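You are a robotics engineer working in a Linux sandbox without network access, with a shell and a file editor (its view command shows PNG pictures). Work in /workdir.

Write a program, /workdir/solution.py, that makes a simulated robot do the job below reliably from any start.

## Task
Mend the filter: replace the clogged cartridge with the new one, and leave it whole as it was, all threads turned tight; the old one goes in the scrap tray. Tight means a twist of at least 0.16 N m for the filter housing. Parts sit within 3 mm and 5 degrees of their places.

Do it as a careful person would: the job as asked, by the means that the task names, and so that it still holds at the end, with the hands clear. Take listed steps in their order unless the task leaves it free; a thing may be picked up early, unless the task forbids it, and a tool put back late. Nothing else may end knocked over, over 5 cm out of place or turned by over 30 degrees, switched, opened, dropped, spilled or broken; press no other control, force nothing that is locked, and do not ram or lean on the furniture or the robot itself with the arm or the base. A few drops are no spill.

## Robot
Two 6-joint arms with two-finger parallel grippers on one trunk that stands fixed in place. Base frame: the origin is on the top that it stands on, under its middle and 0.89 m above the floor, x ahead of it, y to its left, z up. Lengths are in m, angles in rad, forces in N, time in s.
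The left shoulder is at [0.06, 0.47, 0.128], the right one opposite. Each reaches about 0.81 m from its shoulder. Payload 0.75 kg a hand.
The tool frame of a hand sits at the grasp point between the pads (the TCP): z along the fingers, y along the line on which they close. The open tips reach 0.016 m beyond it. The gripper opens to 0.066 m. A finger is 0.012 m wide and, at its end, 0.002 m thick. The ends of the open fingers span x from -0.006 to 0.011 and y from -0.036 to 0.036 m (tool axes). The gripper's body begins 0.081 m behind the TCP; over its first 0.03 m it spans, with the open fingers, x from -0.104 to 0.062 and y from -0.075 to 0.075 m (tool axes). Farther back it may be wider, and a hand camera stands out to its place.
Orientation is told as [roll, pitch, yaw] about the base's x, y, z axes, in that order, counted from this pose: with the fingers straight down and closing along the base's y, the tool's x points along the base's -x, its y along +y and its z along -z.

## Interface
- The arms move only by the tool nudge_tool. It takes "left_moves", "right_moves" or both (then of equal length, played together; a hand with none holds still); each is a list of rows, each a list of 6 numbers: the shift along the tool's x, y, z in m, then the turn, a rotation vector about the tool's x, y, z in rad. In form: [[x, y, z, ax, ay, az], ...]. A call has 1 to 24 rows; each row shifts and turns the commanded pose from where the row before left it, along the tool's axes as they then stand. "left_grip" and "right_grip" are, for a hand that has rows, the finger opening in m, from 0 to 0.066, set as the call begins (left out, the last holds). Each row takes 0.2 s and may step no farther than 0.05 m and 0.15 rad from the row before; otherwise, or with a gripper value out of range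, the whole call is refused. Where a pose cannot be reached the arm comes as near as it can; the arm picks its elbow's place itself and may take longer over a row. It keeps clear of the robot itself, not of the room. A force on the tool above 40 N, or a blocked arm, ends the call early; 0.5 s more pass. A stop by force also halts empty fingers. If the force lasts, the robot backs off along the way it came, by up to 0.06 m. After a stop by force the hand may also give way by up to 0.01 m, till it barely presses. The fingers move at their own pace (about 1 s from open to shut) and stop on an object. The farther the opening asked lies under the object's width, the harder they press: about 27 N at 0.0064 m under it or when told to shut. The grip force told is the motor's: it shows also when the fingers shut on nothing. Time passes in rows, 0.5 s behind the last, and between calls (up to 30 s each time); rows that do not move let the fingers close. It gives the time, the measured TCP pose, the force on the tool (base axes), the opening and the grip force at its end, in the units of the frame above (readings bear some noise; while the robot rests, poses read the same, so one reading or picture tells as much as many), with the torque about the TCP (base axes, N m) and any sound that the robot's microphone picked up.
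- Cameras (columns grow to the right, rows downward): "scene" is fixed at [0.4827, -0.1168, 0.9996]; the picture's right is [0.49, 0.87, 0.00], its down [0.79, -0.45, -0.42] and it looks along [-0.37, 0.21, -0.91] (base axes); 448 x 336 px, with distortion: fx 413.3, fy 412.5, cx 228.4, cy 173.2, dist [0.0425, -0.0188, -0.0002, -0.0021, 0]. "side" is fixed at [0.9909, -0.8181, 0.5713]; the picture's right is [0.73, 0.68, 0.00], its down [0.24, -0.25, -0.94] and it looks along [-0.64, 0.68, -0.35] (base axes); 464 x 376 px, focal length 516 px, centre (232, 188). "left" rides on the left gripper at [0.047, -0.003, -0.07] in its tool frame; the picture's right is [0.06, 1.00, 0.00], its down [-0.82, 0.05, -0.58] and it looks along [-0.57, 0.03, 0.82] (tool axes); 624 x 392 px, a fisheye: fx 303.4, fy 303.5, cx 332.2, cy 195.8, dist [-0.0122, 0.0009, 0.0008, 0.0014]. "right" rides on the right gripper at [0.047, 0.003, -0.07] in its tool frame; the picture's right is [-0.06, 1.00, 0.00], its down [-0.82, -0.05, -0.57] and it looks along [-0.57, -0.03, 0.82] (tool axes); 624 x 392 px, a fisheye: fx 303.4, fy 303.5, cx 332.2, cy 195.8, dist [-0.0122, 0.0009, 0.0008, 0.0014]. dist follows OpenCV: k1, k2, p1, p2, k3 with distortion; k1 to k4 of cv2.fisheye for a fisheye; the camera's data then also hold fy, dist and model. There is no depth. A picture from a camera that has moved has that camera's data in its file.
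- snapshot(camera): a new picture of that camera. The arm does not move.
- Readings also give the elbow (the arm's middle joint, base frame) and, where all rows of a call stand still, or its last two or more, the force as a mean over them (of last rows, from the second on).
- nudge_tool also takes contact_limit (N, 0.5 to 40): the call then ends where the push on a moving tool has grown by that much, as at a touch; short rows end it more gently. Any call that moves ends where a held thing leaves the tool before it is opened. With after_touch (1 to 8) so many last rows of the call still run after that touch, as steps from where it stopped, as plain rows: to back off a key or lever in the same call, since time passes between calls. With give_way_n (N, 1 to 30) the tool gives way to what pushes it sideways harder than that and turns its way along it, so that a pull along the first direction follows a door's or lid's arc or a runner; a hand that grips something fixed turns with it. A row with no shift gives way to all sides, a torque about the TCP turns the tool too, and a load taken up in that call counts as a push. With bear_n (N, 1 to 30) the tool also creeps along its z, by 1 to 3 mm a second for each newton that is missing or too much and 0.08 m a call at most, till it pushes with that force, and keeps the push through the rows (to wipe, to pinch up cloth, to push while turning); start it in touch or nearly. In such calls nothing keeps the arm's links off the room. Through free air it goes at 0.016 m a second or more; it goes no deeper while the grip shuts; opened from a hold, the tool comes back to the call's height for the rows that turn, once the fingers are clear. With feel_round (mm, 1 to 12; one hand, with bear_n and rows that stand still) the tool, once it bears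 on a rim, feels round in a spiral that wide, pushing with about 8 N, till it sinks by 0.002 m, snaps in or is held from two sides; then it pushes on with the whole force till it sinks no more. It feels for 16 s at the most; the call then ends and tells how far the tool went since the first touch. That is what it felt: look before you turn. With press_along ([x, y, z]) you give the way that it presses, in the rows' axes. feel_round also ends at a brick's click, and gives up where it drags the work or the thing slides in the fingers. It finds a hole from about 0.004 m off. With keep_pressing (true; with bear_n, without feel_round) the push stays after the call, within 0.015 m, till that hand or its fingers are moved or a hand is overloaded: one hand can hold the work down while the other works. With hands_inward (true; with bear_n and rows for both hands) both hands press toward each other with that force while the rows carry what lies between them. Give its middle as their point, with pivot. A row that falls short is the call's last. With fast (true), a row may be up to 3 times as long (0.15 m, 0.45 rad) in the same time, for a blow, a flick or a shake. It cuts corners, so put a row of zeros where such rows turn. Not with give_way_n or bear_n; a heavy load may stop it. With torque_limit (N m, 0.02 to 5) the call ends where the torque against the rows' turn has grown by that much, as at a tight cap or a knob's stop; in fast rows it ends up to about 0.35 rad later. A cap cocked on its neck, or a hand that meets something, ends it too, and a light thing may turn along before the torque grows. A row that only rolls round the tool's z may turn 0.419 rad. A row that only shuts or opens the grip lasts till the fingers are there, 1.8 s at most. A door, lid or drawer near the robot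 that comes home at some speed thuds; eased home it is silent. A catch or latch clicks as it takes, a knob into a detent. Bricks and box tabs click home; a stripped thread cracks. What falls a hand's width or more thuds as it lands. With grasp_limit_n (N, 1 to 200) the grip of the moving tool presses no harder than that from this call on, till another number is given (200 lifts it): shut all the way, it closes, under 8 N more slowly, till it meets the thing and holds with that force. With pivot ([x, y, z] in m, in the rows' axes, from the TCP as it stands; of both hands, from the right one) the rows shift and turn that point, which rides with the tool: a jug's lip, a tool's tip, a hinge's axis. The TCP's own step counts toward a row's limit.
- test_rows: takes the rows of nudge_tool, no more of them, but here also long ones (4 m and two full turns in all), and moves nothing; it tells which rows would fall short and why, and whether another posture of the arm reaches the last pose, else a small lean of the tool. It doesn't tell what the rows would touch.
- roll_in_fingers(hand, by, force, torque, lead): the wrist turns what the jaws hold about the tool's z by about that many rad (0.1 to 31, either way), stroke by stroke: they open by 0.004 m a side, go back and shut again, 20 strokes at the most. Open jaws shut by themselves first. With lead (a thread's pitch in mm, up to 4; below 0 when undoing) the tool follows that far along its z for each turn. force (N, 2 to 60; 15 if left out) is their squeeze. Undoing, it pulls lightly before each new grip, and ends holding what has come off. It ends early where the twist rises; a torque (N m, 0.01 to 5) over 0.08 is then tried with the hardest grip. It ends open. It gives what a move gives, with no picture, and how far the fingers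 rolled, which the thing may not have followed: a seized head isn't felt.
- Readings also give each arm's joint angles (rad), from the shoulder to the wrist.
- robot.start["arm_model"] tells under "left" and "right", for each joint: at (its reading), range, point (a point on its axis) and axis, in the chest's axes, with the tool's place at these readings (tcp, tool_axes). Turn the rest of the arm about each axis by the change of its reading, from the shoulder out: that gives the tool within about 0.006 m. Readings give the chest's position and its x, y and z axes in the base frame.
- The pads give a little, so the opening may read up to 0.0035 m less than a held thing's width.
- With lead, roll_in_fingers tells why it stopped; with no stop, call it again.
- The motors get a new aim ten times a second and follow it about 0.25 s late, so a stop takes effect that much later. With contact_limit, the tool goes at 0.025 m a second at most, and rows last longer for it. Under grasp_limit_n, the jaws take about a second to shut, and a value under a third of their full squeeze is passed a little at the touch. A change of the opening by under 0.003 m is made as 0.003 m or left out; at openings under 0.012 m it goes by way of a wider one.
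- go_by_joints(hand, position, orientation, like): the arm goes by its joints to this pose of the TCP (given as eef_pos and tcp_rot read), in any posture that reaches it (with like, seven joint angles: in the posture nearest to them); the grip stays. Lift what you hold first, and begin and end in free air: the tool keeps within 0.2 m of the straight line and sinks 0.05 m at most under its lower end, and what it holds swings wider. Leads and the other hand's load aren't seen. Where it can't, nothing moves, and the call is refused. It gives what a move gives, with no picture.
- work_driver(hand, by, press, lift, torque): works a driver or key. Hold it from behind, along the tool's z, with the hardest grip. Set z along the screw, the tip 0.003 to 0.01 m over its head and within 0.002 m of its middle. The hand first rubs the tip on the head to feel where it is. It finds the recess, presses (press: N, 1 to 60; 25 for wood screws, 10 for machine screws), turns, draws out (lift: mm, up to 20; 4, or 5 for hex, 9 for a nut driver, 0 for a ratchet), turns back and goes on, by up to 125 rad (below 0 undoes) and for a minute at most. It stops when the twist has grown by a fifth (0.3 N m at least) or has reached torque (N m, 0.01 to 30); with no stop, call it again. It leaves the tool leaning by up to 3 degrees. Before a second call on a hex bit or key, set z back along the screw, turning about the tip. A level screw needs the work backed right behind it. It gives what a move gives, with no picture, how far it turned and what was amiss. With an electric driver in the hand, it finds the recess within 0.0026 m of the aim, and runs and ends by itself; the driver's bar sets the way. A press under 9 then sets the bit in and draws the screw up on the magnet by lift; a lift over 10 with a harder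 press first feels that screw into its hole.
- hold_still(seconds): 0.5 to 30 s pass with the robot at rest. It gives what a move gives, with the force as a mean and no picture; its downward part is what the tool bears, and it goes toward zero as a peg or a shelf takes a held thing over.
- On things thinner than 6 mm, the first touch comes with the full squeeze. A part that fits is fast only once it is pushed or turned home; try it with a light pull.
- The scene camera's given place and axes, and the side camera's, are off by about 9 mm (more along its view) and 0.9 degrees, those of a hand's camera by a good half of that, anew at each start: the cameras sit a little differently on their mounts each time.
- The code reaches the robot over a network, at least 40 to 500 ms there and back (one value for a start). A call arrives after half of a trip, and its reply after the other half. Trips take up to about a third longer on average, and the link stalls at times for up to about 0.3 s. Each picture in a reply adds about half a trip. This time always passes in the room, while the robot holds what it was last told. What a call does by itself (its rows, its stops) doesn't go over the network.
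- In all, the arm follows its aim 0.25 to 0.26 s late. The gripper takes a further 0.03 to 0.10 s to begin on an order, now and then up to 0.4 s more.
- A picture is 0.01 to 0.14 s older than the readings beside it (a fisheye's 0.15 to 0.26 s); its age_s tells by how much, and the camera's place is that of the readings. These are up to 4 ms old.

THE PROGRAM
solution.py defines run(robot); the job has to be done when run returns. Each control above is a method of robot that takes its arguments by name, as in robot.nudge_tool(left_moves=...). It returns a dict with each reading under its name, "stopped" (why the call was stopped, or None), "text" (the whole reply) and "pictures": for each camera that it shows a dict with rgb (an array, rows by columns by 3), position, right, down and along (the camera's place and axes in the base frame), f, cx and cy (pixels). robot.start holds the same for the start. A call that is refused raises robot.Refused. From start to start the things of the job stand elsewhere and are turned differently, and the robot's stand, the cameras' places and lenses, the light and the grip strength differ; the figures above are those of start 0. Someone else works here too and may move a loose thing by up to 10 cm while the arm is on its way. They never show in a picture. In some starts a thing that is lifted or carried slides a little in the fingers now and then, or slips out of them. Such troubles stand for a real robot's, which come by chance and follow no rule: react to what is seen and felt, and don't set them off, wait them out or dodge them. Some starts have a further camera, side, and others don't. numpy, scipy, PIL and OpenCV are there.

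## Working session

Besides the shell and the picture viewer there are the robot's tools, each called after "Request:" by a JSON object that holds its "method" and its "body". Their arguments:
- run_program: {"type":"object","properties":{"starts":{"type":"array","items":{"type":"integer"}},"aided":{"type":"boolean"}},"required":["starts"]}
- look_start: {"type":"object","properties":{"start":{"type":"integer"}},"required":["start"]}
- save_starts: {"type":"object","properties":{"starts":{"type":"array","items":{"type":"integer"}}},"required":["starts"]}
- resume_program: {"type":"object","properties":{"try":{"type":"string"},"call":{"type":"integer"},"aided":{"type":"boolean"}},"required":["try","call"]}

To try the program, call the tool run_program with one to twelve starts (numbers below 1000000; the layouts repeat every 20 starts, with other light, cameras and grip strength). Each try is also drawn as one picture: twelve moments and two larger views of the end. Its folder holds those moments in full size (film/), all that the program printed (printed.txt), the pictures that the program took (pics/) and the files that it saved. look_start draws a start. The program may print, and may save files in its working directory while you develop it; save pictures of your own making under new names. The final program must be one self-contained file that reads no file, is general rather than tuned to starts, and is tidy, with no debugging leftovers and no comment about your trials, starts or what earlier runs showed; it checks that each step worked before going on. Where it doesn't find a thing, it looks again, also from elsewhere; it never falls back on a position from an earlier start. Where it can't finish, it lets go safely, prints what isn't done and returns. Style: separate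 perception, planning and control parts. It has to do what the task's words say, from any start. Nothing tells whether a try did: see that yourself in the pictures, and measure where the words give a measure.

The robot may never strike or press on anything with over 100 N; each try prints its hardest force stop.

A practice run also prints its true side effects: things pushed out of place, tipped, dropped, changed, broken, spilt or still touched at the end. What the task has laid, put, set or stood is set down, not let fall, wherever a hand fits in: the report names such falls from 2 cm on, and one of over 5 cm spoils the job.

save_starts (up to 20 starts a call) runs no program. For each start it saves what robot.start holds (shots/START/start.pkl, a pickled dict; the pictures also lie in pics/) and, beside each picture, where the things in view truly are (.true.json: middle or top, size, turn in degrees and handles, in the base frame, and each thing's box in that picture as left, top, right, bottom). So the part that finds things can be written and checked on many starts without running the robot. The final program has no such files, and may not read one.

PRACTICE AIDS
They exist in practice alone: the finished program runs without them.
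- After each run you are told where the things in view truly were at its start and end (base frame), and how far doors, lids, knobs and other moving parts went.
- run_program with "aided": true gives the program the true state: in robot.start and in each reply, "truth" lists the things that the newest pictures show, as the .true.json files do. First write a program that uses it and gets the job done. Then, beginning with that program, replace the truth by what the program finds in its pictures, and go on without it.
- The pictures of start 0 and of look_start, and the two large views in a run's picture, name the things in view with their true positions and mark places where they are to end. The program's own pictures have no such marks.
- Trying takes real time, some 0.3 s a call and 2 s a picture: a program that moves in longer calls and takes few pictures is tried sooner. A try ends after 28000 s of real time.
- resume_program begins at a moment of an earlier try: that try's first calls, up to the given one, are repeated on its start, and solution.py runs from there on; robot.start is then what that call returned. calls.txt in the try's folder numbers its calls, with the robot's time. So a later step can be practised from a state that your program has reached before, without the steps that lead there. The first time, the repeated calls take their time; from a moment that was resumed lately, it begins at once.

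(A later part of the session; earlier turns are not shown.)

```bash
cd /workdir; cat src/b_see.py; cat dev/tail.py; cat dev/fits.py
```

```text
# ============================================================== perception

CHANNELS = {
    "dark": lambda r, g, b: -100 * np.log(r + g + b + 60),
    "blue": lambda r, g, b: b - r,
    "brown": lambda r, g, b: 0.4 * r + 0.6 * g - b,
}
BLEED = {"dark": 0.55, "blue": 0.4, "brown": 0.3}  # pixels by which blur eats into the darker side of an edge


class View:
    """A picture with the place and axes (rows: right, down, along) of its camera."""

    def __init__(self, picture, origin=None, axes=None):
        self.picture = picture
        self.rgb = cv2.GaussianBlur(np.asarray(picture["rgb"], np.float32), (0, 0), 0.7)
        self.origin = np.array(picture["position"] if origin is None else origin, float)
        self.axes = np.array([picture[k] for k in ("right", "down", "along")] if axes is None else axes, float)
        self.layers = {name: mix(*cv2.split(self.rgb)) for name, mix in CHANNELS.items()}
        self.clear = np.zeros(self.rgb.shape[:2], np.float32)
        self.clear[2:-2, 2:-2] = 1

    def project(self, points):
        x, y, z = np.moveaxis((points - self.origin) @ self.axes.T, -1, 0)
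        lens, k = self.picture, self.picture.get("dist")
        if lens.get("model") == "fisheye":
            radius = np.maximum(np.hypot(x, y), 1e-9)
            angle = np.arctan2(radius, z)
            scale = angle * np.polyval([k[3], k[2], k[1], k[0], 1], np.minimum(angle, 1.4) ** 2) / radius
            x, y = x * scale, y * scale
        else:
            x, y = x / np.maximum(z, 1e-3), y / np.maximum(z, 1e-3)
            if k is not None:
                r2 = np.minimum(x * x + y * y, 1.5)
                scale = np.polyval([k[4], k[1], k[0], 1], r2)
                x, y = (x * scale + 2 * k[2] * x * y + k[3] * (r2 + 2 * x * x),
                        y * scale + k[2] * (r2 + 2 * y * y) + 2 * k[3] * x * y)
        return np.stack([lens["f"] * x + lens["cx"], lens.get("fy", lens["f"]) * y + lens["cy"]], -1)

    @staticmethod
    def sample(image, pixels):
        flat = np.float32(pixels).reshape(-1, 2)
        values = cv2.remap(image, np.resize(flat, (len(flat) // 512 + 1, 512, 2)), None, cv2.INTER_LINEAR)
        return values.reshape(-1, *image.shape[2:])[:len(flat)].reshape(pixels.shape[:-1] + image.shape[2:])

    def shows(self, pixels):
        return self.sample(self.clear, pixels) > 0.99

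    def cover(self, polygon, margin):
        """Leave out the part of the picture inside a polygon of pixels, and a margin round it."""
        polygon = np.int32(np.round(np.clip(polygon, -5000, 5000)))
        cv2.fillPoly(self.clear, [polygon], 0)
        cv2.polylines(self.clear, [polygon], True, 0, 2 * margin - 1)

    def edges(self, channel, sign, pixels, normals, reach):
        """Offsets along the normals to where the channel falls (sign 1), rises (-1) or changes (0) most
        steeply, and how steeply."""
        ticks = np.arange(-reach - 1, reach + 1.1, 0.5)
        profile = self.sample(self.layers[channel], pixels[:, None] + ticks[:, None] * normals[:, None])
        signed = profile[:, :-2] - profile[:, 2:]
        fall = sign * signed if sign else np.abs(signed)
        peaks = (fall[:, 1:-1] >= fall[:, :-2]) & (fall[:, 1:-1] > fall[:, 2:])
        ticks, rows = ticks[2:-2], np.arange(len(pixels))
        best = np.argmax(peaks * fall[:, 1:-1] * np.exp(-0.7 * (ticks / reach) ** 2), axis=1)
        before, peak, after = (fall[rows, best + i] for i in range(3))
        shift = 0.25 * (after - before) / np.maximum(2 * peak - before - after, 1e-3)
        bleed = BLEED[channel] * np.sign(signed[rows, best + 1])
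        return ticks[best] + np.clip(shift, -0.25, 0.25) + bleed, peak * peaks[rows, best]


# ---- round parts

@dataclass(frozen=True)
class Contour:
    """An edge of a round part at a depth under its top: the "near" or "far" arc of a circle, or the two
    "sides" from there down to end. The channel is higher inside than outside (sign 1), lower (-1) or either."""
    kind: str
    radius: float
    depth: float
    channel: str
    sign: int = 1
    end: float = 0.0
    flutes: float = 0.0


@dataclass(frozen=True)
class Shape:
    """A round part: its outer size, the contours of its head and those of its body, which show its lean."""
    name: str
    radius: float
    length: float
    head: tuple
    body: tuple = ()

    @property
    def contours(self):
        return self.head + self.body


FLUTES = 12
HOUSING = Shape("housing", 0.031, 0.136, (
    Contour("far", 0.0193, 0.0018, "dark", 0, flutes=0.0006),
    Contour("near", 0.0176, 0.0, "dark", -1, flutes=0.0006),
    Contour("sides", 0.0198, 0.005, "dark", end=0.019),
    Contour("near", 0.0193, 0.0222, "dark", flutes=0.0006),
    Contour("near", 0.0291, 0.0235, "dark")), (
    Contour("sides", 0.031, 0.035, "dark", 0, end=0.13),))
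NEW = Shape("new cartridge", 0.021, 0.105, (
    Contour("far", 0.0207, 0.001, "blue"),
    Contour("near", 0.0205, 0.0075, "blue")), (
    Contour("near", 0.0205, 0.0903, "blue", -1),
    Contour("sides", 0.0205, 0.02, "blue", -1, end=0.088)))
OLD = Shape("clogged cartridge", 0.021, 0.105, (
    Contour("far", 0.0207, 0.001, "dark", 0),
    Contour("near", 0.0205, 0.0075, "brown", -1)), (
    Contour("near", 0.0205, 0.0903, "brown"),
    Contour("sides", 0.0205, 0.02, "brown", end=0.088)))
NECK = Shape("neck", 0.0275, 0.012, (
    Contour("far", 0.0275, 0.0, "blue"),
    Contour("near", 0.0275, 0.012, "blue")))


def trace(contour, pose, eye, count):
    """Points on a contour as seen from eye, and their outward directions. pose.top may hold many places."""
    sight = eye - pose.top
    toward = sight - (sight @ pose.axis)[..., None] * pose.axis + 1e-9
    grazing = np.arccos(np.minimum(contour.radius / np.linalg.norm(toward, axis=-1), 1))[..., None]
    share = (np.arange(count) + 0.5) / count
    depth = np.full(count, contour.depth)
    if contour.kind == "near":
        angle = grazing * (2 * share - 1) * 0.92
    elif contour.kind == "far":
        angle = np.pi + (np.pi - grazing) * (2 * share - 1) * 0.97
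    else:
        angle = grazing * np.sign(share - 0.5)
        depth = contour.depth + (contour.end - contour.depth) * (2 * share % 1)
    toward = unit(toward)[..., None, :]
    outward = np.cos(angle)[..., None] * toward + np.sin(angle)[..., None] * np.cross(pose.axis, toward)
    radius = contour.radius
    if contour.flutes and pose.spin:
        bearing = np.arctan2(outward[..., 1], outward[..., 0])
        radius = radius + contour.flutes * np.cos(FLUTES * (bearing - pose.spin))[..., None]
    return pose.top[..., None, :] - depth[:, None] * pose.axis + radius * outward, outward


def hide_part(view, shape, pose, depth=None):
    """Leave out what a part covers in the picture, down to a depth under its top."""
    rims = [trace(Contour(kind, shape.radius, d, ""), pose, view.origin, 20)[0]
            for kind in ("near", "far") for d in (0.0, depth or shape.length)]
    view.cover(cv2.convexHull(np.float32(view.project(np.concatenate(rims))))[:, 0], 2)


def contrast(view, contours, pose, slack):
    """How well the picture differs from just inside to just outside the contours, from -1 to 1."""
    total, seen = 0.0, 0.0
    for contour in contours:
        points, outward = trace(contour, pose, view.origin, 14)
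        inner, outer = view.project(points - slack * outward), view.project(points + slack * outward)
        layer, shown = view.layers[contour.channel], view.shows(outer)
        step = view.sample(layer, inner) - view.sample(layer, outer)
        step = contour.sign * step if contour.sign else np.abs(step)
        total += (step / (np.abs(step) + 25) * shown).sum(-1)
        seen += shown.sum(-1)
    return total / np.maximum(seen, 9 * len(contours))


def fit_contours(view, shape, pose, lean_doubt, height_doubt=0.02):
    """Move a pose till the shape's contours lie on edges of the picture."""
    sideways = np.linalg.svd(pose.axis[None])[2][1:]
    doubt = np.array([0.02, 0.02, height_doubt, lean_doubt, lean_doubt, 0.3])

    def posed(change):
        return Pose(pose.top + change[:3], unit(pose.axis + change[3:5] @ sideways), spin and spin + change[5])

    def traced(change):
        return np.stack([trace(contour, posed(change), view.origin, 48) for contour in shape.contours], 1)

    change, spin = np.zeros(6), 0.0
    for lap, reach in enumerate((4, 3, 3, 2, 2, 2)):
        points, outward = traced(change)
        pixels = view.project(points)
        along = np.array([pose.axis + 0 * out if contour.kind == "sides" else np.cross(pose.axis, out)
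                          for contour, out in zip(shape.contours, outward)])
        normals = unit((view.project(points + 1e-4 * along) - pixels)[..., ::-1] * [1, -1])
        outside = ((view.project(points + 1e-4 * outward) - pixels) * normals).sum(-1)
        normals *= np.sign(outside)[..., None]
        offsets, strength = np.hstack([view.edges(contour.channel, contour.sign, at, across, reach)
                                       for contour, at, across in zip(shape.contours, pixels, normals)])
        spacing = np.minimum(np.linalg.norm(pixels[:, 1] - pixels[:, 0], axis=-1) / 2, 1)
        shown = (spacing[:, None] * view.shows(pixels)).ravel()
        trust = np.clip((strength - 2) / 8, 0, 1) * shown
        slopes = np.array([((view.project(traced(change + 1e-5 * e)[0]) - pixels) * normals).sum(-1).ravel() / 1e-5
                           for e in np.eye(6)])
        misses = offsets
        for _ in range(5):
            weighted = slopes * trust / (1 + (misses / (0.3 * reach)) ** 2) ** 2
            step = np.linalg.solve(weighted @ slopes.T + np.diag(doubt ** -2), weighted @ offsets - change / doubt ** 2)
            misses = offsets - step @ slopes
        change += step
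        if lap == 1 and shape.contours[0].flutes:
            bearing = np.arctan2(outward[..., 1], outward[..., 0]).ravel()
            fluted = np.repeat([contour.flutes for contour in shape.contours], 48)
            spin = np.angle(np.sum(fluted * trust * misses * np.exp(1j * FLUTES * bearing))) / FLUTES + 2 * np.pi
    agrees = (np.abs(misses) < 0.8) & (strength > 3)
    return replace(posed(change), support=(shown * agrees).sum() / max(shown.sum(), 16))


def best_places(scores, places, count, apart):
    """The places with the highest scores, no two of them closer than apart."""
    scores, places, chosen = scores.ravel().copy(), places.reshape(-1, 3), []
    for _ in range(count):
        chosen.append(places[np.argmax(scores)])
        scores[np.linalg.norm(places - chosen[-1], axis=-1) < apart] = -np.inf
    return chosen


def likely_tops(view, shape, guess, reach, count):
    places = grid(guess.top, reach, 0.002 if reach < 0.05 else 0.003)
    return best_places(contrast(view, shape.head, Pose(places, guess.axis), 0.003), places, count, 0.01)


def search(view, shape, guess, reach, lean_doubt, height_doubt=0.02):
    """The pose of the shape that fits the picture best, with its top within about reach of the guess."""
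    leans = unit(grid(guess.axis, 1.5 * lean_doubt, 0.025).reshape(-1, 3))
    poses = [fit_contours(view, shape, guess, lean_doubt, height_doubt)]
    for place in likely_tops(view, shape, guess, reach, 4):
        depths = 1 + np.linspace(-1, 1, 13) * min(0.15, height_doubt / np.linalg.norm(place - view.origin))
        near = view.origin + (grid(place, 0.004, 0.001) - view.origin) * depths[:, None, None, None]
        for top in best_places(contrast(view, shape.head, Pose(near, guess.axis), 0.001), near, 2, 0.01):
            poses.append(fit_contours(view, shape, Pose(top, guess.axis), lean_doubt, height_doubt))
            if shape.body and poses[-1].support < 0.75:
                axis = max(leans, key=lambda lean: contrast(view, shape.contours, Pose(top, lean), 0.0015))
                poses.append(fit_contours(view, shape, Pose(top, axis), lean_doubt, height_doubt))
        if max(pose.support for pose in poses) > 0.65:
            break
    return fit_contours(view, shape, max(poses, key=lambda pose: pose.support), lean_doubt, height_doubt)


# ---- the hand's own fingers

FINGER_OUTLINE = np.array([[0.012, 0.007, 0.0012], [0.0092, 0, 0.016], [-0.0012, 0, 0.016], [-0.0042, 0, -0.0036]])


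def finger_outlines(gap):
    """Both fingertips as the hand's camera sees them, in tool axes: back, end and inner edge."""
    return np.array([(FINGER_OUTLINE + [0, gap / 2, 0]) * [1, side, 1] for side in (-1, 1)])


def hide_fingers(view, outlines):
    for back, corner, heel, inner in view.project(outlines):
        beyond = corner + unit(back - corner) * 600
        view.cover([beyond, corner, heel, heel + unit(inner - heel) * 600, beyond + [0, 600]], 3)


def seat_camera(view, gap):
    """Where the fingertips show that a hand's camera really sits: its place and axes, like the view's in
    tool axes, and how well the worst edges agree with them."""
    corners = finger_outlines(gap)
    points = corners[:, :-1, None] + np.linspace(0.15, 0.85, 10)[:, None] * np.diff(corners, axis=1)[:, :, None]
    normals = unit(np.diff(view.project(corners), axis=1)[..., ::-1] * [1, -1]) * np.array([1, -1])[:, None, None]
    points, normals = points.reshape(-1, 3), np.repeat(normals.reshape(-1, 2), 10, axis=0)
    shifts = grid(np.zeros(3), 0.014, 0.001) + np.arange(-0.016, 0.017, 0.002)[:, None, None, None] * UP
    pixels, layer = view.project(points[::3] - shifts.reshape(-1, 1, 3)), view.layers["dark"]
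    step = view.sample(layer, pixels - 3 * normals[::3]) - view.sample(layer, pixels + 3 * normals[::3])
    seat = np.r_[shifts.reshape(-1, 3)[np.argmax((step / (np.abs(step) + 25)).sum(-1))], 0, 0, 0]

    def seen_from(change):
        return view.project((points - view.origin - change[:3]) @ turn(change[3:]) + view.origin)

    def misses(change):
        return np.r_[((seen_from(change) - found) * normals).sum(-1) * (strength > 8), change[3:] * [200, 200, 40]]

    for reach in (5, 3, 2):
        pixels = seen_from(seat)
        offsets, strength = view.edges("dark", 1, pixels, normals, reach)
        found = pixels + offsets[:, None] * normals
        seat = least_squares(misses, seat, loss="soft_l1", f_scale=0.7, x_scale=0.001).x
    agrees = (np.abs(misses(seat)[:-3]) < 1.2) & (strength > 8)
    return view.origin + seat[:3], view.axes @ turn(seat[3:]).T, np.sort(agrees.reshape(6, -1).mean(-1))[:2].mean()


# ---- the counter, seen from above

CELL = 0.004
COUNTER = grid([0.16, 0.0, 0.0], 0.48, CELL)[60:-60]
SCRAP_TRAY = ("red", (0.17, 0.13), 0.02)  # colour, size and mean height
SPARES_TRAY = ("blue", (0.16, 0.12), 0.006)


def from_above(view, height):
    """Masks over COUNTER, at a height, of what a picture shows there."""
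    pixels = view.project(COUNTER + height * UP)
    rgb, shown = view.sample(view.rgb, pixels) + 5, view.shows(pixels)
    light = shown & (rgb.min(-1) > 0.65 * rgb.max(-1)) & (rgb.max(-1) > 90)
    rgb /= np.median(rgb[light], axis=0) if light.any() else 255
    r, g, b = cv2.split(rgb)
    level = cv2.GaussianBlur(np.log(g), (0, 0), 0.6)
    rough = np.abs(level - cv2.medianBlur(level, 5)) + np.hypot(*np.gradient(level))
    return {"shown": shown,
            "red": shown & (r > 1.8 * g) & (r > 0.25),
            "blue": shown & (b > 1.5 * r) & (b - r > 0.2),
            "bare": shown & (rgb.min(-1) > 0.72 * rgb.max(-1)) & (g > 0.55) & (rough < 0.06)}


def find_tray(views, colour, size, height):
    """The middle of a tray's floor, or None where the pictures don't show enough of it."""
    votes = np.zeros(COUNTER.shape[:2], np.float32)
    for view in views:
        masks = from_above(view, height)
        votes += masks[colour] * 1.0 - masks["bare"]
    votes, patch, fits = np.clip(votes, -1, 1), grid(np.zeros(3), 0.13, CELL), []
    for yaw in np.arange(0, np.pi, 0.1):
        beyond = (np.abs(patch @ turn(yaw * UP))[..., :2] - np.array(size) / 2).max(-1)
        inside = np.float32(beyond < 0)
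        scores = cv2.filter2D(votes, -1, inside / inside.sum(), borderType=cv2.BORDER_CONSTANT)
        fits.append((scores.max(), COUNTER.reshape(-1, 3)[np.argmax(scores)]))
    score, middle = max(fits, key=lambda fit: fit[0])
    return middle if score > 0.4 else None


def room_on_counter(views):
    """For each place of COUNTER, how far the pictures show bare counter all round it."""
    bare = np.any([from_above(view, 0.0)["bare"] for view in views], axis=0)
    return cv2.distanceTransform(np.pad(np.uint8(bare), 1), cv2.DIST_L2, 5)[1:-1, 1:-1] * CELL



# ---------------------------------------------------------------- development recorder (not in the final file)
import pickle, sys, traceback
np.set_printoptions(precision=4, suppress=True, linewidth=250)
_LOG, _PICS, _STATE = [], [], dict(truth={}, calls=0, t=0, pic=-1)
_MOVES = []
_NAMES = {"housing": "filter housing", "new cartridge": "new cartridge", "clogged cartridge": "clogged cartridge"}
def note(*a): _LOG.append(" ".join(str(x) for x in a))
def _mm(v): return np.round(np.asarray(v) * 1000, 1).tolist()
class _Robot:
    def __init__(s, r): s.r, s.start, s.Refused = r, r.start, r.Refused
    def __getattr__(s, name):
        def call(**kw):
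            rep = getattr(s.r, name)(**kw); _STATE["calls"] += 1; _STATE["t"] = rep.get("t", _STATE["t"])
            if name == "snapshot":
                _STATE["pic"] += 1
                _STATE["truth"] = {t["name"]: t for t in rep.get("truth") or []}
                _PICS.append(dict(cam=kw["camera"], pic={k: v for k, v in rep["pictures"][kw["camera"]].items() if k != "rgb"},
                                  png=cv2.imencode(".jpg", rep["pictures"][kw["camera"]]["rgb"], [1, 97])[1], truth=_STATE["truth"], fits=[], call=_STATE["calls"]))
            return rep
        return call
_send0 = Arm.send
def _send(s, rows, grip=None, **o):
    q0, a1 = s.joints, s.aim
    try: r = _send0(s, rows, grip, **o)
    except Slipped as e: note(f"#{_STATE['calls']} t{_STATE['t']} SLIP", e, _mm(s.pose()[0]), s.reply["text"].replace("\n", " | ")[:0], s.reply["stopped"], [l for l in s.reply["text"].split("\n") if "sound" in l]); raise
    _MOVES.append(dict(side=s.side, q0=q0, aim=a1, q1=s.joints, n=len(rows), o=o, grip=grip, stop=r, held=s.held is not None, lags=s.lags.copy(), ft=np.r_[s.reply[s.side + "_ft_force"], s.reply[s.side + "_ft_torque"]], J=s.linkage.chain(s.joints)[2], call=_STATE["calls"]))
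    p, R = s.pose(); rep = s.reply
    extra = [l for l in rep["text"].split("\n") if l and not l.startswith(("left_", "right_", "chest", "t:", "truth"))]
    who = [f.name for f in traceback.extract_stack()[:-1] if not f.name.startswith(("_", "<", "run", "main", "follow", "swing", "settle"))][-3:]
    note(f"#{_STATE['calls']} t{rep['t']:.0f} {s.side[0]} {'/'.join(who)} n{len(rows)}", grip if grip is not None else "", {k: v for k, v in o.items() if k != 'press_along'} or "", "p", _mm(p), *(("foot", _mm(s.foot())) if s.held else ("gap", _mm(s.gap))), "Fz", rep[s.side + "_ft_force"][2], "Tz %.2f" % s.torque, ("STOP " + r[:110]) if r else "", [l[:150] for l in extra if l != r and not l.startswith("stopped")][1:] or "")
    return r
Arm.send = _send
_search0 = search
def search(view, shape, guess, reach, *a):
    f = _search0(view, shape, guess, reach, *a)
    t = _STATE["truth"].get(_NAMES.get(shape.name)); s = ""
    if t: s = "T %s tilt %s yaw %s err %s" % (t["centre"], t["tilt"], t["yaw"], _mm(f.below(shape.length / 2) - t["centre"] if shape.body and shape is not HOUSING else f.top - shape.length / 2 * UP - t["centre"]))
    note(f"   pic{_STATE['pic']} fit {shape.name} r{reach} sup {f.support:.2f} top", _mm(f.top), "d", _mm(f.top - guess.top), "ax", np.round(np.degrees(f.axis[:2]), 1), s)
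    _PICS[-1]["fits"].append(dict(shape=shape.name, pose=(f.top, f.axis, f.spin, f.support), guess=(guess.top, guess.axis), reach=reach, args=a, origin=view.origin, axes=view.axes, clear=np.packbits(view.clear > 0)))
    return f
_look0 = Arm.look
def _look(s):
    old = s.seating; v = _look0(s)
    if s.seating != old: note("   seat", s.side, "%.2f" % s.seating, _mm(s.mount[0] - s.given_mount[0]))
    _PICS[-1].update(tool=s.pose(), gap=s.gap, joints=s.joints, offsets=s.offsets, mount=s.mount, held=s.held and (s.held.top, s.held.axis))
    return v
Arm.look = _look
_learn0 = Arm.learn_from
def _learn(s, *a, **k):
    _learn0(s, *a, **k); note("      offs", np.round(s.offsets * 1000).astype(int).tolist(), "doubt", np.round(np.degrees(s.doubts()[0]), 1), _mm(s.doubts()[1]))
Arm.learn_from = _learn
def _step(name):
    f = getattr(Job, name)
    def _g(s, *a, **k):
        note("=====", name, "call", _STATE["calls"]); return f(s, *a, **k)
    setattr(Job, name, _g)
for _n in ("survey", "unscrew", "park_housing", "scrap_old", "fit_new", "refit_housing", "screw_on", "let_go"): _step(_n)
_run0 = run
def run(robot):
    try: _run0(_Robot(robot))
    except Exception: traceback.print_exc(limit=-3, file=sys.stdout)
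    print("calls", _STATE["calls"], "pics", len(_PICS), "t", _STATE["t"])
    open("trace.txt", "w").write("\n".join(_LOG) + "\n"); pickle.dump(_PICS, open("pics.pkl", "wb")); pickle.dump(_MOVES, open("moves.pkl", "wb"))
"""fits.py RUN i j k ... : draw the fits made in these pictures (negative from the end); -z crops round the fit"""
import sys; sys.path.insert(0,'/workdir/dev')
from lib import *
SH={s.name:s for s in (HOUSING,NEW,OLD,NECK)}
def P(r): return pickle.load(open(sorted(glob.glob('/workdir/runs/%s'%r))[-1]+'/pics.pkl','rb'))
def pic(e): return dict(e['pic'],rgb=cv2.imdecode(e['png'],1))
def fview(e,f):
    v=View(pic(e),f['origin'],f['axes']); v.clear=np.unpackbits(f['clear'])[:v.clear.size].reshape(v.clear.shape).astype(np.float32); return v
def render(e,label,zoom=0,mask=True):
    k=zoom or 1; im=big(pic(e),k); c=None
    for f in e['fits']:
        v=fview(e,f); sh=SH[f['shape']]; pose=Pose(*f['pose'])
        if mask:
            cs,_=cv2.findContours(np.uint8(cv2.resize(v.clear,None,fx=k,fy=k)>.5),cv2.RETR_LIST,cv2.CHAIN_APPROX_SIMPLE); cv2.drawContours(im,cs,-1,(120,0,120),1)
        for ct in sh.contours:
            p=v.project(trace(ct,pose,v.origin,48)[0]); dots(im,p[::2 if zoom else 3],k,(0,255,0) if pose.support>.5 else (255,0,0),1)
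        c=v.project(pose.top); label+=' %s %.2f'%(sh.name[:4],pose.support)
    if zoom and c is not None:
        h=int(400/zoom/2); x=int(np.clip(c[0]-h,0,624-2*h)*k); y=int(np.clip(c[1]-h,0,392-2*h)*k); im=im[y:y+int(2*h*k),x:x+int(2*h*k)].copy()
    cv2.putText(im,label,(3,14),0,.5,(255,255,0),1); return im
if __name__=='__main__':
    ims=[]; zoom=0
    for a in sys.argv[1:]:
        if a.startswith('z'): zoom=float(a[1:])
        elif 'start' in a: run=a; ps=P(a)
        else: ims.append(render(ps[int(a)],'%s #%d'%(run.replace('_start','/'),int(a)%len(ps)),zoom))
    mosaic(ims,4 if zoom else 3,'/workdir/v/m.png')
```

```bash
cd /workdir; for s in 8 1; do echo == $s; sed -n '/===== refit_housing/,$p' runs/017_start$s/trace.txt | cut -c1-260; done
```

```text
== 8
===== refit_housing call 173
#174 t362 l spot/travel/go n24   p [231.8, 53.4, 251.9] gap 66.1 Fz -4.6 Tz -0.06  
   pic36 fit new cartridge r0.04 sup 0.81 top [264.2, 31.1, 128.2] d [16.3, 8.8, -1.8] ax [-0.5 -0.2] T [0.255, 0.022, 0.078] tilt 0 yaw -51.0 err [9.7, 9.3, -2.3]
      offs [0, 2, 5, -52, -11, 35] doubt 0.8 3.7
#176 t365 l refit_housing/go n8   p [249.3, 57.0, 168.7] gap 66.1 Fz 1.6 Tz -0.08  
   pic37 fit new cartridge r0.02 sup 0.81 top [263.5, 31.6, 129.3] d [1.1, 0.4, -0.7] ax [-0.2  0.9] T [0.255, 0.022, 0.078] tilt 0 yaw -51.0 err [8.8, 8.8, -1.2]
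      offs [0, 0, 6, -57, -1, 41] doubt 0.5 1.7
   pic37 fit neck r0.004 sup 0.80 top [263.0, 31.1, 36.5] d [-0.3, -4.2, -0.5] ax [0.1 0.2] 
      offs [0, 0, 6, -57, -1, 41] doubt 0.5 1.6
#178 t368 l spot/travel/go n8   p [249.9, 59.0, 249.9] gap 66.1 Fz -4.5 Tz -0.02  
#179 t372 l spot/travel/go n11   p [121.2, 127.5, 248.9] gap 66.1 Fz 3.6 Tz 0.00  
   pic38 fit housing r0.04 sup 0.80 top [125.3, 100.1, 135.4] d [-0.4, 1.0, -0.6] ax [ 0.4 -2.4] T [0.116, 0.089, 0.068] tilt 0 yaw 22.0 err [9.3, 11.1, -0.6]
      offs [0, 0, 4, -58, -19, 45] doubt 0.6 1.6
#181 t375 l reach_for/straddle/go n8   p [123.6, 108.3, 174.8] gap 66.1 Fz 1.1 Tz -0.04  
   pic39 fit housing r0.025 sup 0.77 top [126.5, 94.3, 136.9] d [-0.2, 0.6, 0.9] ax [-0.  -0.9] T [0.116, 0.089, 0.068] tilt 0 yaw 22.0 err [10.5, 5.3, 0.9]
      offs [0, 0, 3, -56, -25, 47] doubt 0.5 1.4
#183 t378 l straddle/centre/go n8   p [125.9, 91.1, 135.3] gap 66.1 Fz 3.4 Tz -0.00  
   pic40 fit housing r0.015 sup 0.71 top [126.3, 92.7, 137.8] d [-0.3, 1.4, 1.8] ax [-0.  -0.2] T [0.116, 0.089, 0.068] tilt 0 yaw 22.0 err [10.3, 3.7, 1.8]
      offs [0, 3, 2, -56, -27, 48] doubt 0.4 1.0
#185 t381 l transfer/take/grip n1 0  p [126.8, 90.9, 133.1] gap 38.8 Fz 4.2 Tz -0.01  
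#186 t385 l deliver/carry/go n16   p [124.9, 89.8, 282.3] foot [124.8, 91.4, 147.7] Fz -8.0 Tz -0.02  
   pic41 fit housing r0.008 sup 0.68 top [124.2, 90.9, 286.0] d [-0.1, 0.8, 2.1] ax [-0.3 -0.5] T [0.115, 0.089, 0.217] tilt 1 yaw 22.0 err [9.2, 1.9, 1.0]
#188 t390 l deliver/carry/go n16   p [268.7, 20.8, 281.4] foot [268.4, 21.2, 149.0] Fz -10.0 Tz 0.02  
#189 t392 l deliver/carry/go n5   p [269.4, 19.2, 266.3] foot [268.0, 21.2, 133.9] Fz 3.9 Tz 0.08  
#190 t394 l deliver/carry/go n5   p [267.7, 20.3, 269.7] foot [266.7, 21.4, 137.2] Fz 0.0 Tz 0.13  
#191 t396 l deliver/carry/go n7   p [266.6, 21.4, 242.9] foot [266.6, 22.8, 110.4] Fz 2.2 Tz 0.08  
#192 t398 l deliver/carry/go n7   p [268.4, 22.1, 207.9] foot [268.1, 21.9, 75.4] Fz 2.2 Tz -0.13  
#193 t400 l deliver/carry/go n6   p [267.6, 19.8, 181.4] foot [267.4, 21.0, 49.0] Fz 2.5 Tz 0.09  
   pic42 fit housing r0.008 sup 0.71 top [266.7, 20.8, 185.5] d [-0.1, 0.1, 0.2] ax [-0.2 -0. ] T [0.255, 0.015, 0.116] tilt 0 yaw 38.0 err [11.7, 5.8, 1.5]
#195 t403 l transfer/deliver/trim n4   p [267.3, 19.8, 180.8] foot [267.2, 21.2, 48.6] Fz 1.3 Tz 0.12  
#196 t405 l transfer/deliver/trim n4   p [267.2, 19.1, 178.6] foot [267.1, 19.9, 46.4] Fz 2.3 Tz 0.08  
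#197 t406 l transfer/deliver/trim n4   p [267.1, 19.2, 178.3] foot [266.9, 20.2, 46.1] Fz -0.6 Tz 0.10  
#198 t408 l transfer/deliver/trim n4   p [267.0, 19.1, 178.1] foot [266.8, 20.1, 45.9] Fz -1.4 Tz 0.05  
#199 t410 l transfer/deliver/dip n7   p [267.6, 16.7, 170.5] foot [267.4, 18.6, 38.3] Fz 6.4 Tz 0.07  
#200 t412 l deliver/release/grip n1 0.066  p [266.0, 16.2, 169.2] gap 65.7 Fz 5.3 Tz 0.09  
#201 t414 l deliver/release/go n8   p [265.3, 16.5, 213.7] gap 65.7 Fz -5.1 Tz 0.06  
===== screw_on call 201
#202 t420 l reach_for/straddle/go n24   p [250.8, 18.8, 212.4] gap 65.7 Fz -5.7 Tz 0.10  
   pic43 fit housing r0.025 sup 0.41 top [262.8, 26.0, 176.2] d [-4.1, 4.5, 1.9] ax [0.1 0.1] T [0.255, 0.022, 0.102] tilt 0 yaw 35.0 err [7.8, 4.0, 6.2]
#204 t423 l screw_on/reach_for/go n6   p [252.1, 18.6, 249.8] gap 65.7 Fz -8.2 Tz 0.11  
#205 t425 l spot/travel/go n5   p [232.1, 22.7, 247.6] gap 65.7 Fz 6.1 Tz 0.08  
   pic44 fit housing r0.04 sup 0.51 top [261.8, 25.8, 178.8] d [-5.1, 4.3, 4.5] ax [ 0.7 -0.2] T [0.255, 0.022, 0.102] tilt 0 yaw 35.0 err [6.8, 3.8, 8.8]
#207 t428 l reach_for/straddle/go n6   p [245.4, 26.6, 216.1] gap 65.7 Fz 4.2 Tz -0.11  
   pic45 fit housing r0.025 sup 0.44 top [262.6, 26.3, 176.6] d [0.8, 0.6, -2.2] ax [0.3 0.2] T [0.255, 0.022, 0.102] tilt 0 yaw 35.0 err [7.6, 4.3, 6.6]
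#209 t432 l screw_on/reach_for/go n6   p [246.4, 26.7, 251.1] gap 65.7 Fz -7.9 Tz 0.02  
#210 t434 l spot/travel/go n5   p [228.7, 24.7, 249.2] gap 65.7 Fz 7.0 Tz 0.10  
   pic46 fit housing r0.04 sup 0.50 top [261.6, 25.8, 178.8] d [-0.2, 0.0, -0.0] ax [ 0.6 -0.6] T [0.255, 0.022, 0.102] tilt 0 yaw 35.0 err [6.6, 3.8, 8.8]
#212 t437 l spot/travel/go n5   p [226.5, 25.6, 250.0] gap 65.7 Fz 6.1 Tz -0.01  
   pic47 fit housing r0.04 sup 0.56 top [265.4, 25.3, 171.7] d [3.8, -0.5, -7.1] ax [-5.1 -1.2] T [0.255, 0.022, 0.102] tilt 0 yaw 35.0 err [10.4, 3.3, 1.7]
#214 t441 l reach_for/straddle/go n7   p [247.5, 25.5, 209.5] gap 65.7 Fz 3.2 Tz -0.12  
   pic48 fit housing r0.025 sup 0.43 top [263.0, 26.2, 176.0] d [-2.3, 0.9, 4.4] ax [ 0.8 -0.7] T [0.255, 0.022, 0.102] tilt 0 yaw 35.0 err [8.0, 4.2, 6.0]
#216 t444 l screw_on/reach_for/go n6   p [248.2, 26.2, 250.3] gap 65.7 Fz -8.0 Tz 0.02  
#217 t446 l spot/travel/go n5   p [231.7, 25.2, 250.1] gap 65.7 Fz 6.5 Tz 0.12  
   pic49 fit housing r0.04 sup 0.55 top [265.5, 25.5, 171.2] d [0.1, 0.2, -0.5] ax [-4.9 -1.1] T [0.255, 0.022, 0.102] tilt 0 yaw 35.0 err [10.5, 3.5, 1.2]
===== let_go call 218
#219 t449 l let_go/grip n1 0.066  p [231.5, 25.4, 250.3] gap 65.7 Fz 5.6 Tz 0.12  
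#220 t450 r let_go/grip n1 0.066  p [295.8, -423.0, 327.4] gap 65.7 Fz 0.0 Tz 0.01  
== 1
===== refit_housing call 192
#194 t327 l spot/travel/go n28   p [133.2, 60.2, 248.9] gap 65.8 Fz -6.5 Tz -0.08  
   pic40 fit new cartridge r0.04 sup 0.82 top [136.6, 40.1, 129.6] d [-4.6, 13.8, -0.4] ax [-0.1 -0.3] T [0.138, 0.034, 0.078] tilt 0 yaw -17.0 err [-1.3, 6.3, -0.9]
      offs [0, -1, -1, -8, 20, -11] doubt 0.8 3.8
#196 t329 l refit_housing/go n8   p [131.4, 70.0, 167.5] gap 65.8 Fz 2.5 Tz 0.04  
   pic41 fit new cartridge r0.02 sup 0.87 top [136.6, 38.4, 128.7] d [0.3, -0.8, -1.3] ax [0.1 0.7] T [0.138, 0.034, 0.078] tilt 0 yaw -17.0 err [-1.4, 3.7, -1.8]
      offs [0, -2, -1, -10, 28, -13] doubt 0.6 1.5
   pic41 fit neck r0.004 sup 0.78 top [136.9, 38.1, 35.2] d [0.5, -3.4, -1.8] ax [-0.1  0.1] 
      offs [0, -2, -1, -10, 28, -13] doubt 0.6 1.4
#198 t332 l spot/travel/go n8   p [131.4, 70.9, 250.4] gap 65.8 Fz -5.5 Tz 0.02  
#199 t335 l spot/travel/go n14   p [276.6, 231.1, 253.0] gap 65.8 Fz -3.4 Tz -0.08  
   pic42 fit housing r0.04 sup 0.53 top [294.6, 215.5, 137.2] d [-2.2, 3.2, 1.2] ax [-1.7  4.1] T [0.3, 0.208, 0.068] tilt 0 yaw 76.0 err [-5.4, 7.5, 1.2]
      offs [0, -1, 2, -6, 2, -22] doubt 0.7 1.9
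#201 t338 l reach_for/straddle/go n8   p [286.7, 221.4, 173.0] gap 65.8 Fz 3.3 Tz -0.01  
   pic43 fit housing r0.025 sup 0.68 top [299.3, 208.3, 135.8] d [0.7, -0.8, -0.2] ax [ 0.2 -0.5] T [0.3, 0.208, 0.068] tilt 0 yaw 76.0 err [-0.7, 0.3, -0.2]
      offs [0, -1, 3, -5, -5, -21] doubt 0.5 1.5
#203 t341 l straddle/centre/go n8   p [298.7, 207.1, 135.2] gap 65.8 Fz 3.8 Tz 0.02  
#204 t342 l straddle/centre/trim n4   p [300.3, 207.3, 134.5] gap 65.8 Fz 2.6 Tz 0.06  
   pic44 fit housing r0.015 sup 0.65 top [299.8, 208.1, 135.7] d [0.1, 0.7, -0.3] ax [0.1 0.2] T [0.3, 0.208, 0.068] tilt 0 yaw 76.0 err [-0.2, 0.1, -0.3]
      offs [0, -4, 5, -6, -2, -20] doubt 0.4 1.1
#206 t343 l transfer/take/grip n1 0  p [299.9, 208.6, 134.6] gap 38.6 Fz 4.8 Tz 0.00  
#207 t347 l deliver/carry/go n16   p [300.6, 210.4, 282.8] foot [299.4, 211.2, 148.4] Fz -6.8 Tz 0.01  
   pic45 fit housing r0.008 sup 0.54 top [300.3, 211.4, 284.7] d [0.1, 0.1, 0.3] ax [0.6 0.4] T [0.301, 0.21, 0.217] tilt 1 yaw 77.0 err [-0.7, 1.4, -0.3]
#209 t353 l deliver/carry/go n23   p [136.0, 29.7, 281.8] foot [137.0, 32.1, 147.7] Fz -8.2 Tz -0.08  
#210 t355 l deliver/carry/go n5   p [137.7, 30.2, 266.6] foot [138.0, 33.2, 132.5] Fz 4.9 Tz 0.07  
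#211 t356 l deliver/carry/go n5   p [136.5, 29.6, 271.7] foot [136.8, 30.4, 137.7] Fz -7.7 Tz -0.07  
#212 t358 l deliver/carry/go n7   p [137.3, 30.0, 244.7] foot [137.0, 30.6, 110.6] Fz 2.5 Tz -0.06  
#213 t360 l deliver/carry/go n7   p [136.7, 31.1, 208.2] foot [136.5, 31.4, 74.1] Fz 1.7 Tz 0.07  
#214 t362 l deliver/carry/go n6   p [137.0, 31.0, 184.2] foot [136.9, 31.6, 50.1] Fz 2.5 Tz 0.06  
   pic46 fit housing r0.008 sup 0.73 top [137.9, 32.3, 185.8] d [0.2, 0.1, 0.0] ax [0.3 0.1] T [0.138, 0.032, 0.118] tilt 0 yaw 44.0 err [-0.1, 0.3, -0.2]
#216 t364 l transfer/deliver/trim n4   p [137.3, 29.9, 182.9] foot [137.5, 29.9, 48.8] Fz 0.8 Tz 0.09  
#217 t365 l transfer/deliver/trim n4   p [137.2, 30.0, 182.6] foot [137.4, 30.0, 48.5] Fz 0.8 Tz 0.07  
#218 t366 l transfer/deliver/trim n4   p [136.7, 28.9, 182.6] foot [136.7, 28.6, 48.5] Fz -0.6 Tz 0.07  
#219 t368 l transfer/deliver/trim n4   p [137.2, 31.0, 181.3] foot [137.7, 31.9, 47.2] Fz -1.3 Tz 0.08  
#220 t370 l transfer/deliver/dip n8   p [136.8, 31.5, 167.6] foot [136.0, 37.2, 33.6] Fz 8.9 Tz 0.08  
#221 t372 l deliver/release/grip n1 0.066  p [137.6, 31.7, 167.7] gap 65.8 Fz 1.1 Tz 0.06  
#222 t374 l deliver/release/go n8   p [137.3, 30.4, 210.3] gap 65.8 Fz -4.5 Tz -0.02  
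===== screw_on call 222
#224 t381 l reach_for/straddle/go n28   p [122.8, 29.9, 206.0] gap 65.8 Fz -2.5 Tz 0.11  
   pic47 fit housing r0.025 sup 0.39 top [136.4, 33.0, 169.0] d [-0.7, 1.9, -0.4] ax [-0.8 -1. ] T [0.138, 0.034, 0.102] tilt 0 yaw 44.0 err [-1.6, -1.0, -1.0]
#226 t384 l screw_on/reach_for/go n6   p [122.7, 30.7, 248.9] gap 65.8 Fz -6.6 Tz 0.07  
#227 t385 l spot/travel/go n5   p [101.1, 31.0, 251.1] gap 65.8 Fz 5.2 Tz 0.07  
   pic48 fit housing r0.04 sup 0.55 top [134.9, 32.0, 169.2] d [-2.1, 0.9, -0.3] ax [-5.3 -2.3] T [0.138, 0.034, 0.102] tilt 0 yaw 44.0 err [-3.1, -2.0, -0.8]
#229 t388 l spot/travel/go n5   p [99.3, 32.3, 250.4] gap 65.8 Fz 3.2 Tz 0.09  
   pic49 fit housing r0.04 sup 0.55 top [134.8, 32.0, 169.2] d [-0.1, 0.0, -0.0] ax [-5.4 -2.2] T [0.138, 0.034, 0.102] tilt 0 yaw 44.0 err [-3.2, -2.0, -0.8]
#231 t390 l reach_for/straddle/go n7   p [119.7, 30.3, 207.6] gap 65.8 Fz 3.7 Tz -0.11  
   pic50 fit housing r0.025 sup 0.39 top [136.4, 33.2, 168.6] d [1.6, 1.1, -0.6] ax [-0.7 -0.8] T [0.138, 0.034, 0.102] tilt 0 yaw 44.0 err [-1.6, -0.8, -1.4]
#233 t393 l screw_on/reach_for/go n6   p [120.1, 31.8, 248.6] gap 65.8 Fz -5.9 Tz -0.08  
#234 t394 l spot/travel/go n5   p [100.6, 31.0, 249.7] gap 65.8 Fz 4.5 Tz 0.11  
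   pic51 fit housing r0.04 sup 0.56 top [134.4, 32.1, 169.5] d [-0.4, 0.0, 0.4] ax [-5.4 -2.3] T [0.138, 0.034, 0.102] tilt 0 yaw 44.0 err [-3.6, -1.9, -0.5]
#236 t397 l spot/travel/go n5   p [99.6, 31.6, 250.6] gap 65.8 Fz -1.3 Tz 0.09  
   pic52 fit housing r0.04 sup 0.54 top [134.6, 32.4, 169.2] d [0.2, 0.3, -0.3] ax [-5.7 -2.3] T [0.138, 0.034, 0.102] tilt 0 yaw 44.0 err [-3.4, -1.6, -0.8]
#238 t400 l reach_for/straddle/go n7   p [119.7, 33.6, 205.5] gap 65.8 Fz -0.1 Tz -0.04  
   pic53 fit housing r0.025 sup 0.41 top [137.2, 34.1, 168.2] d [2.6, 1.7, -1.0] ax [ 0.  -0.5] T [0.138, 0.034, 0.102] tilt 0 yaw 44.0 err [-0.8, 0.1, -1.8]
#240 t402 l screw_on/reach_for/go n6   p [119.6, 34.7, 250.4] gap 65.8 Fz -5.3 Tz -0.04  
#241 t404 l spot/travel/go n5   p [98.9, 30.4, 250.4] gap 65.8 Fz 3.7 Tz 0.09  
   pic54 fit housing r0.04 sup 0.54 top [134.7, 32.1, 169.2] d [0.1, -0.3, -0.1] ax [-5.2 -2.3] T [0.138, 0.034, 0.102] tilt 0 yaw 44.0 err [-3.3, -1.9, -0.8]
===== let_go call 242
#243 t406 l let_go/grip n1 0.066  p [98.7, 30.5, 250.5] gap 65.8 Fz 3.2 Tz 0.06  
#244 t406 r let_go/grip n1 0.066  p [301.5, -421.4, 332.0] gap 66.0 Fz 0.9 Tz -0.02  
```

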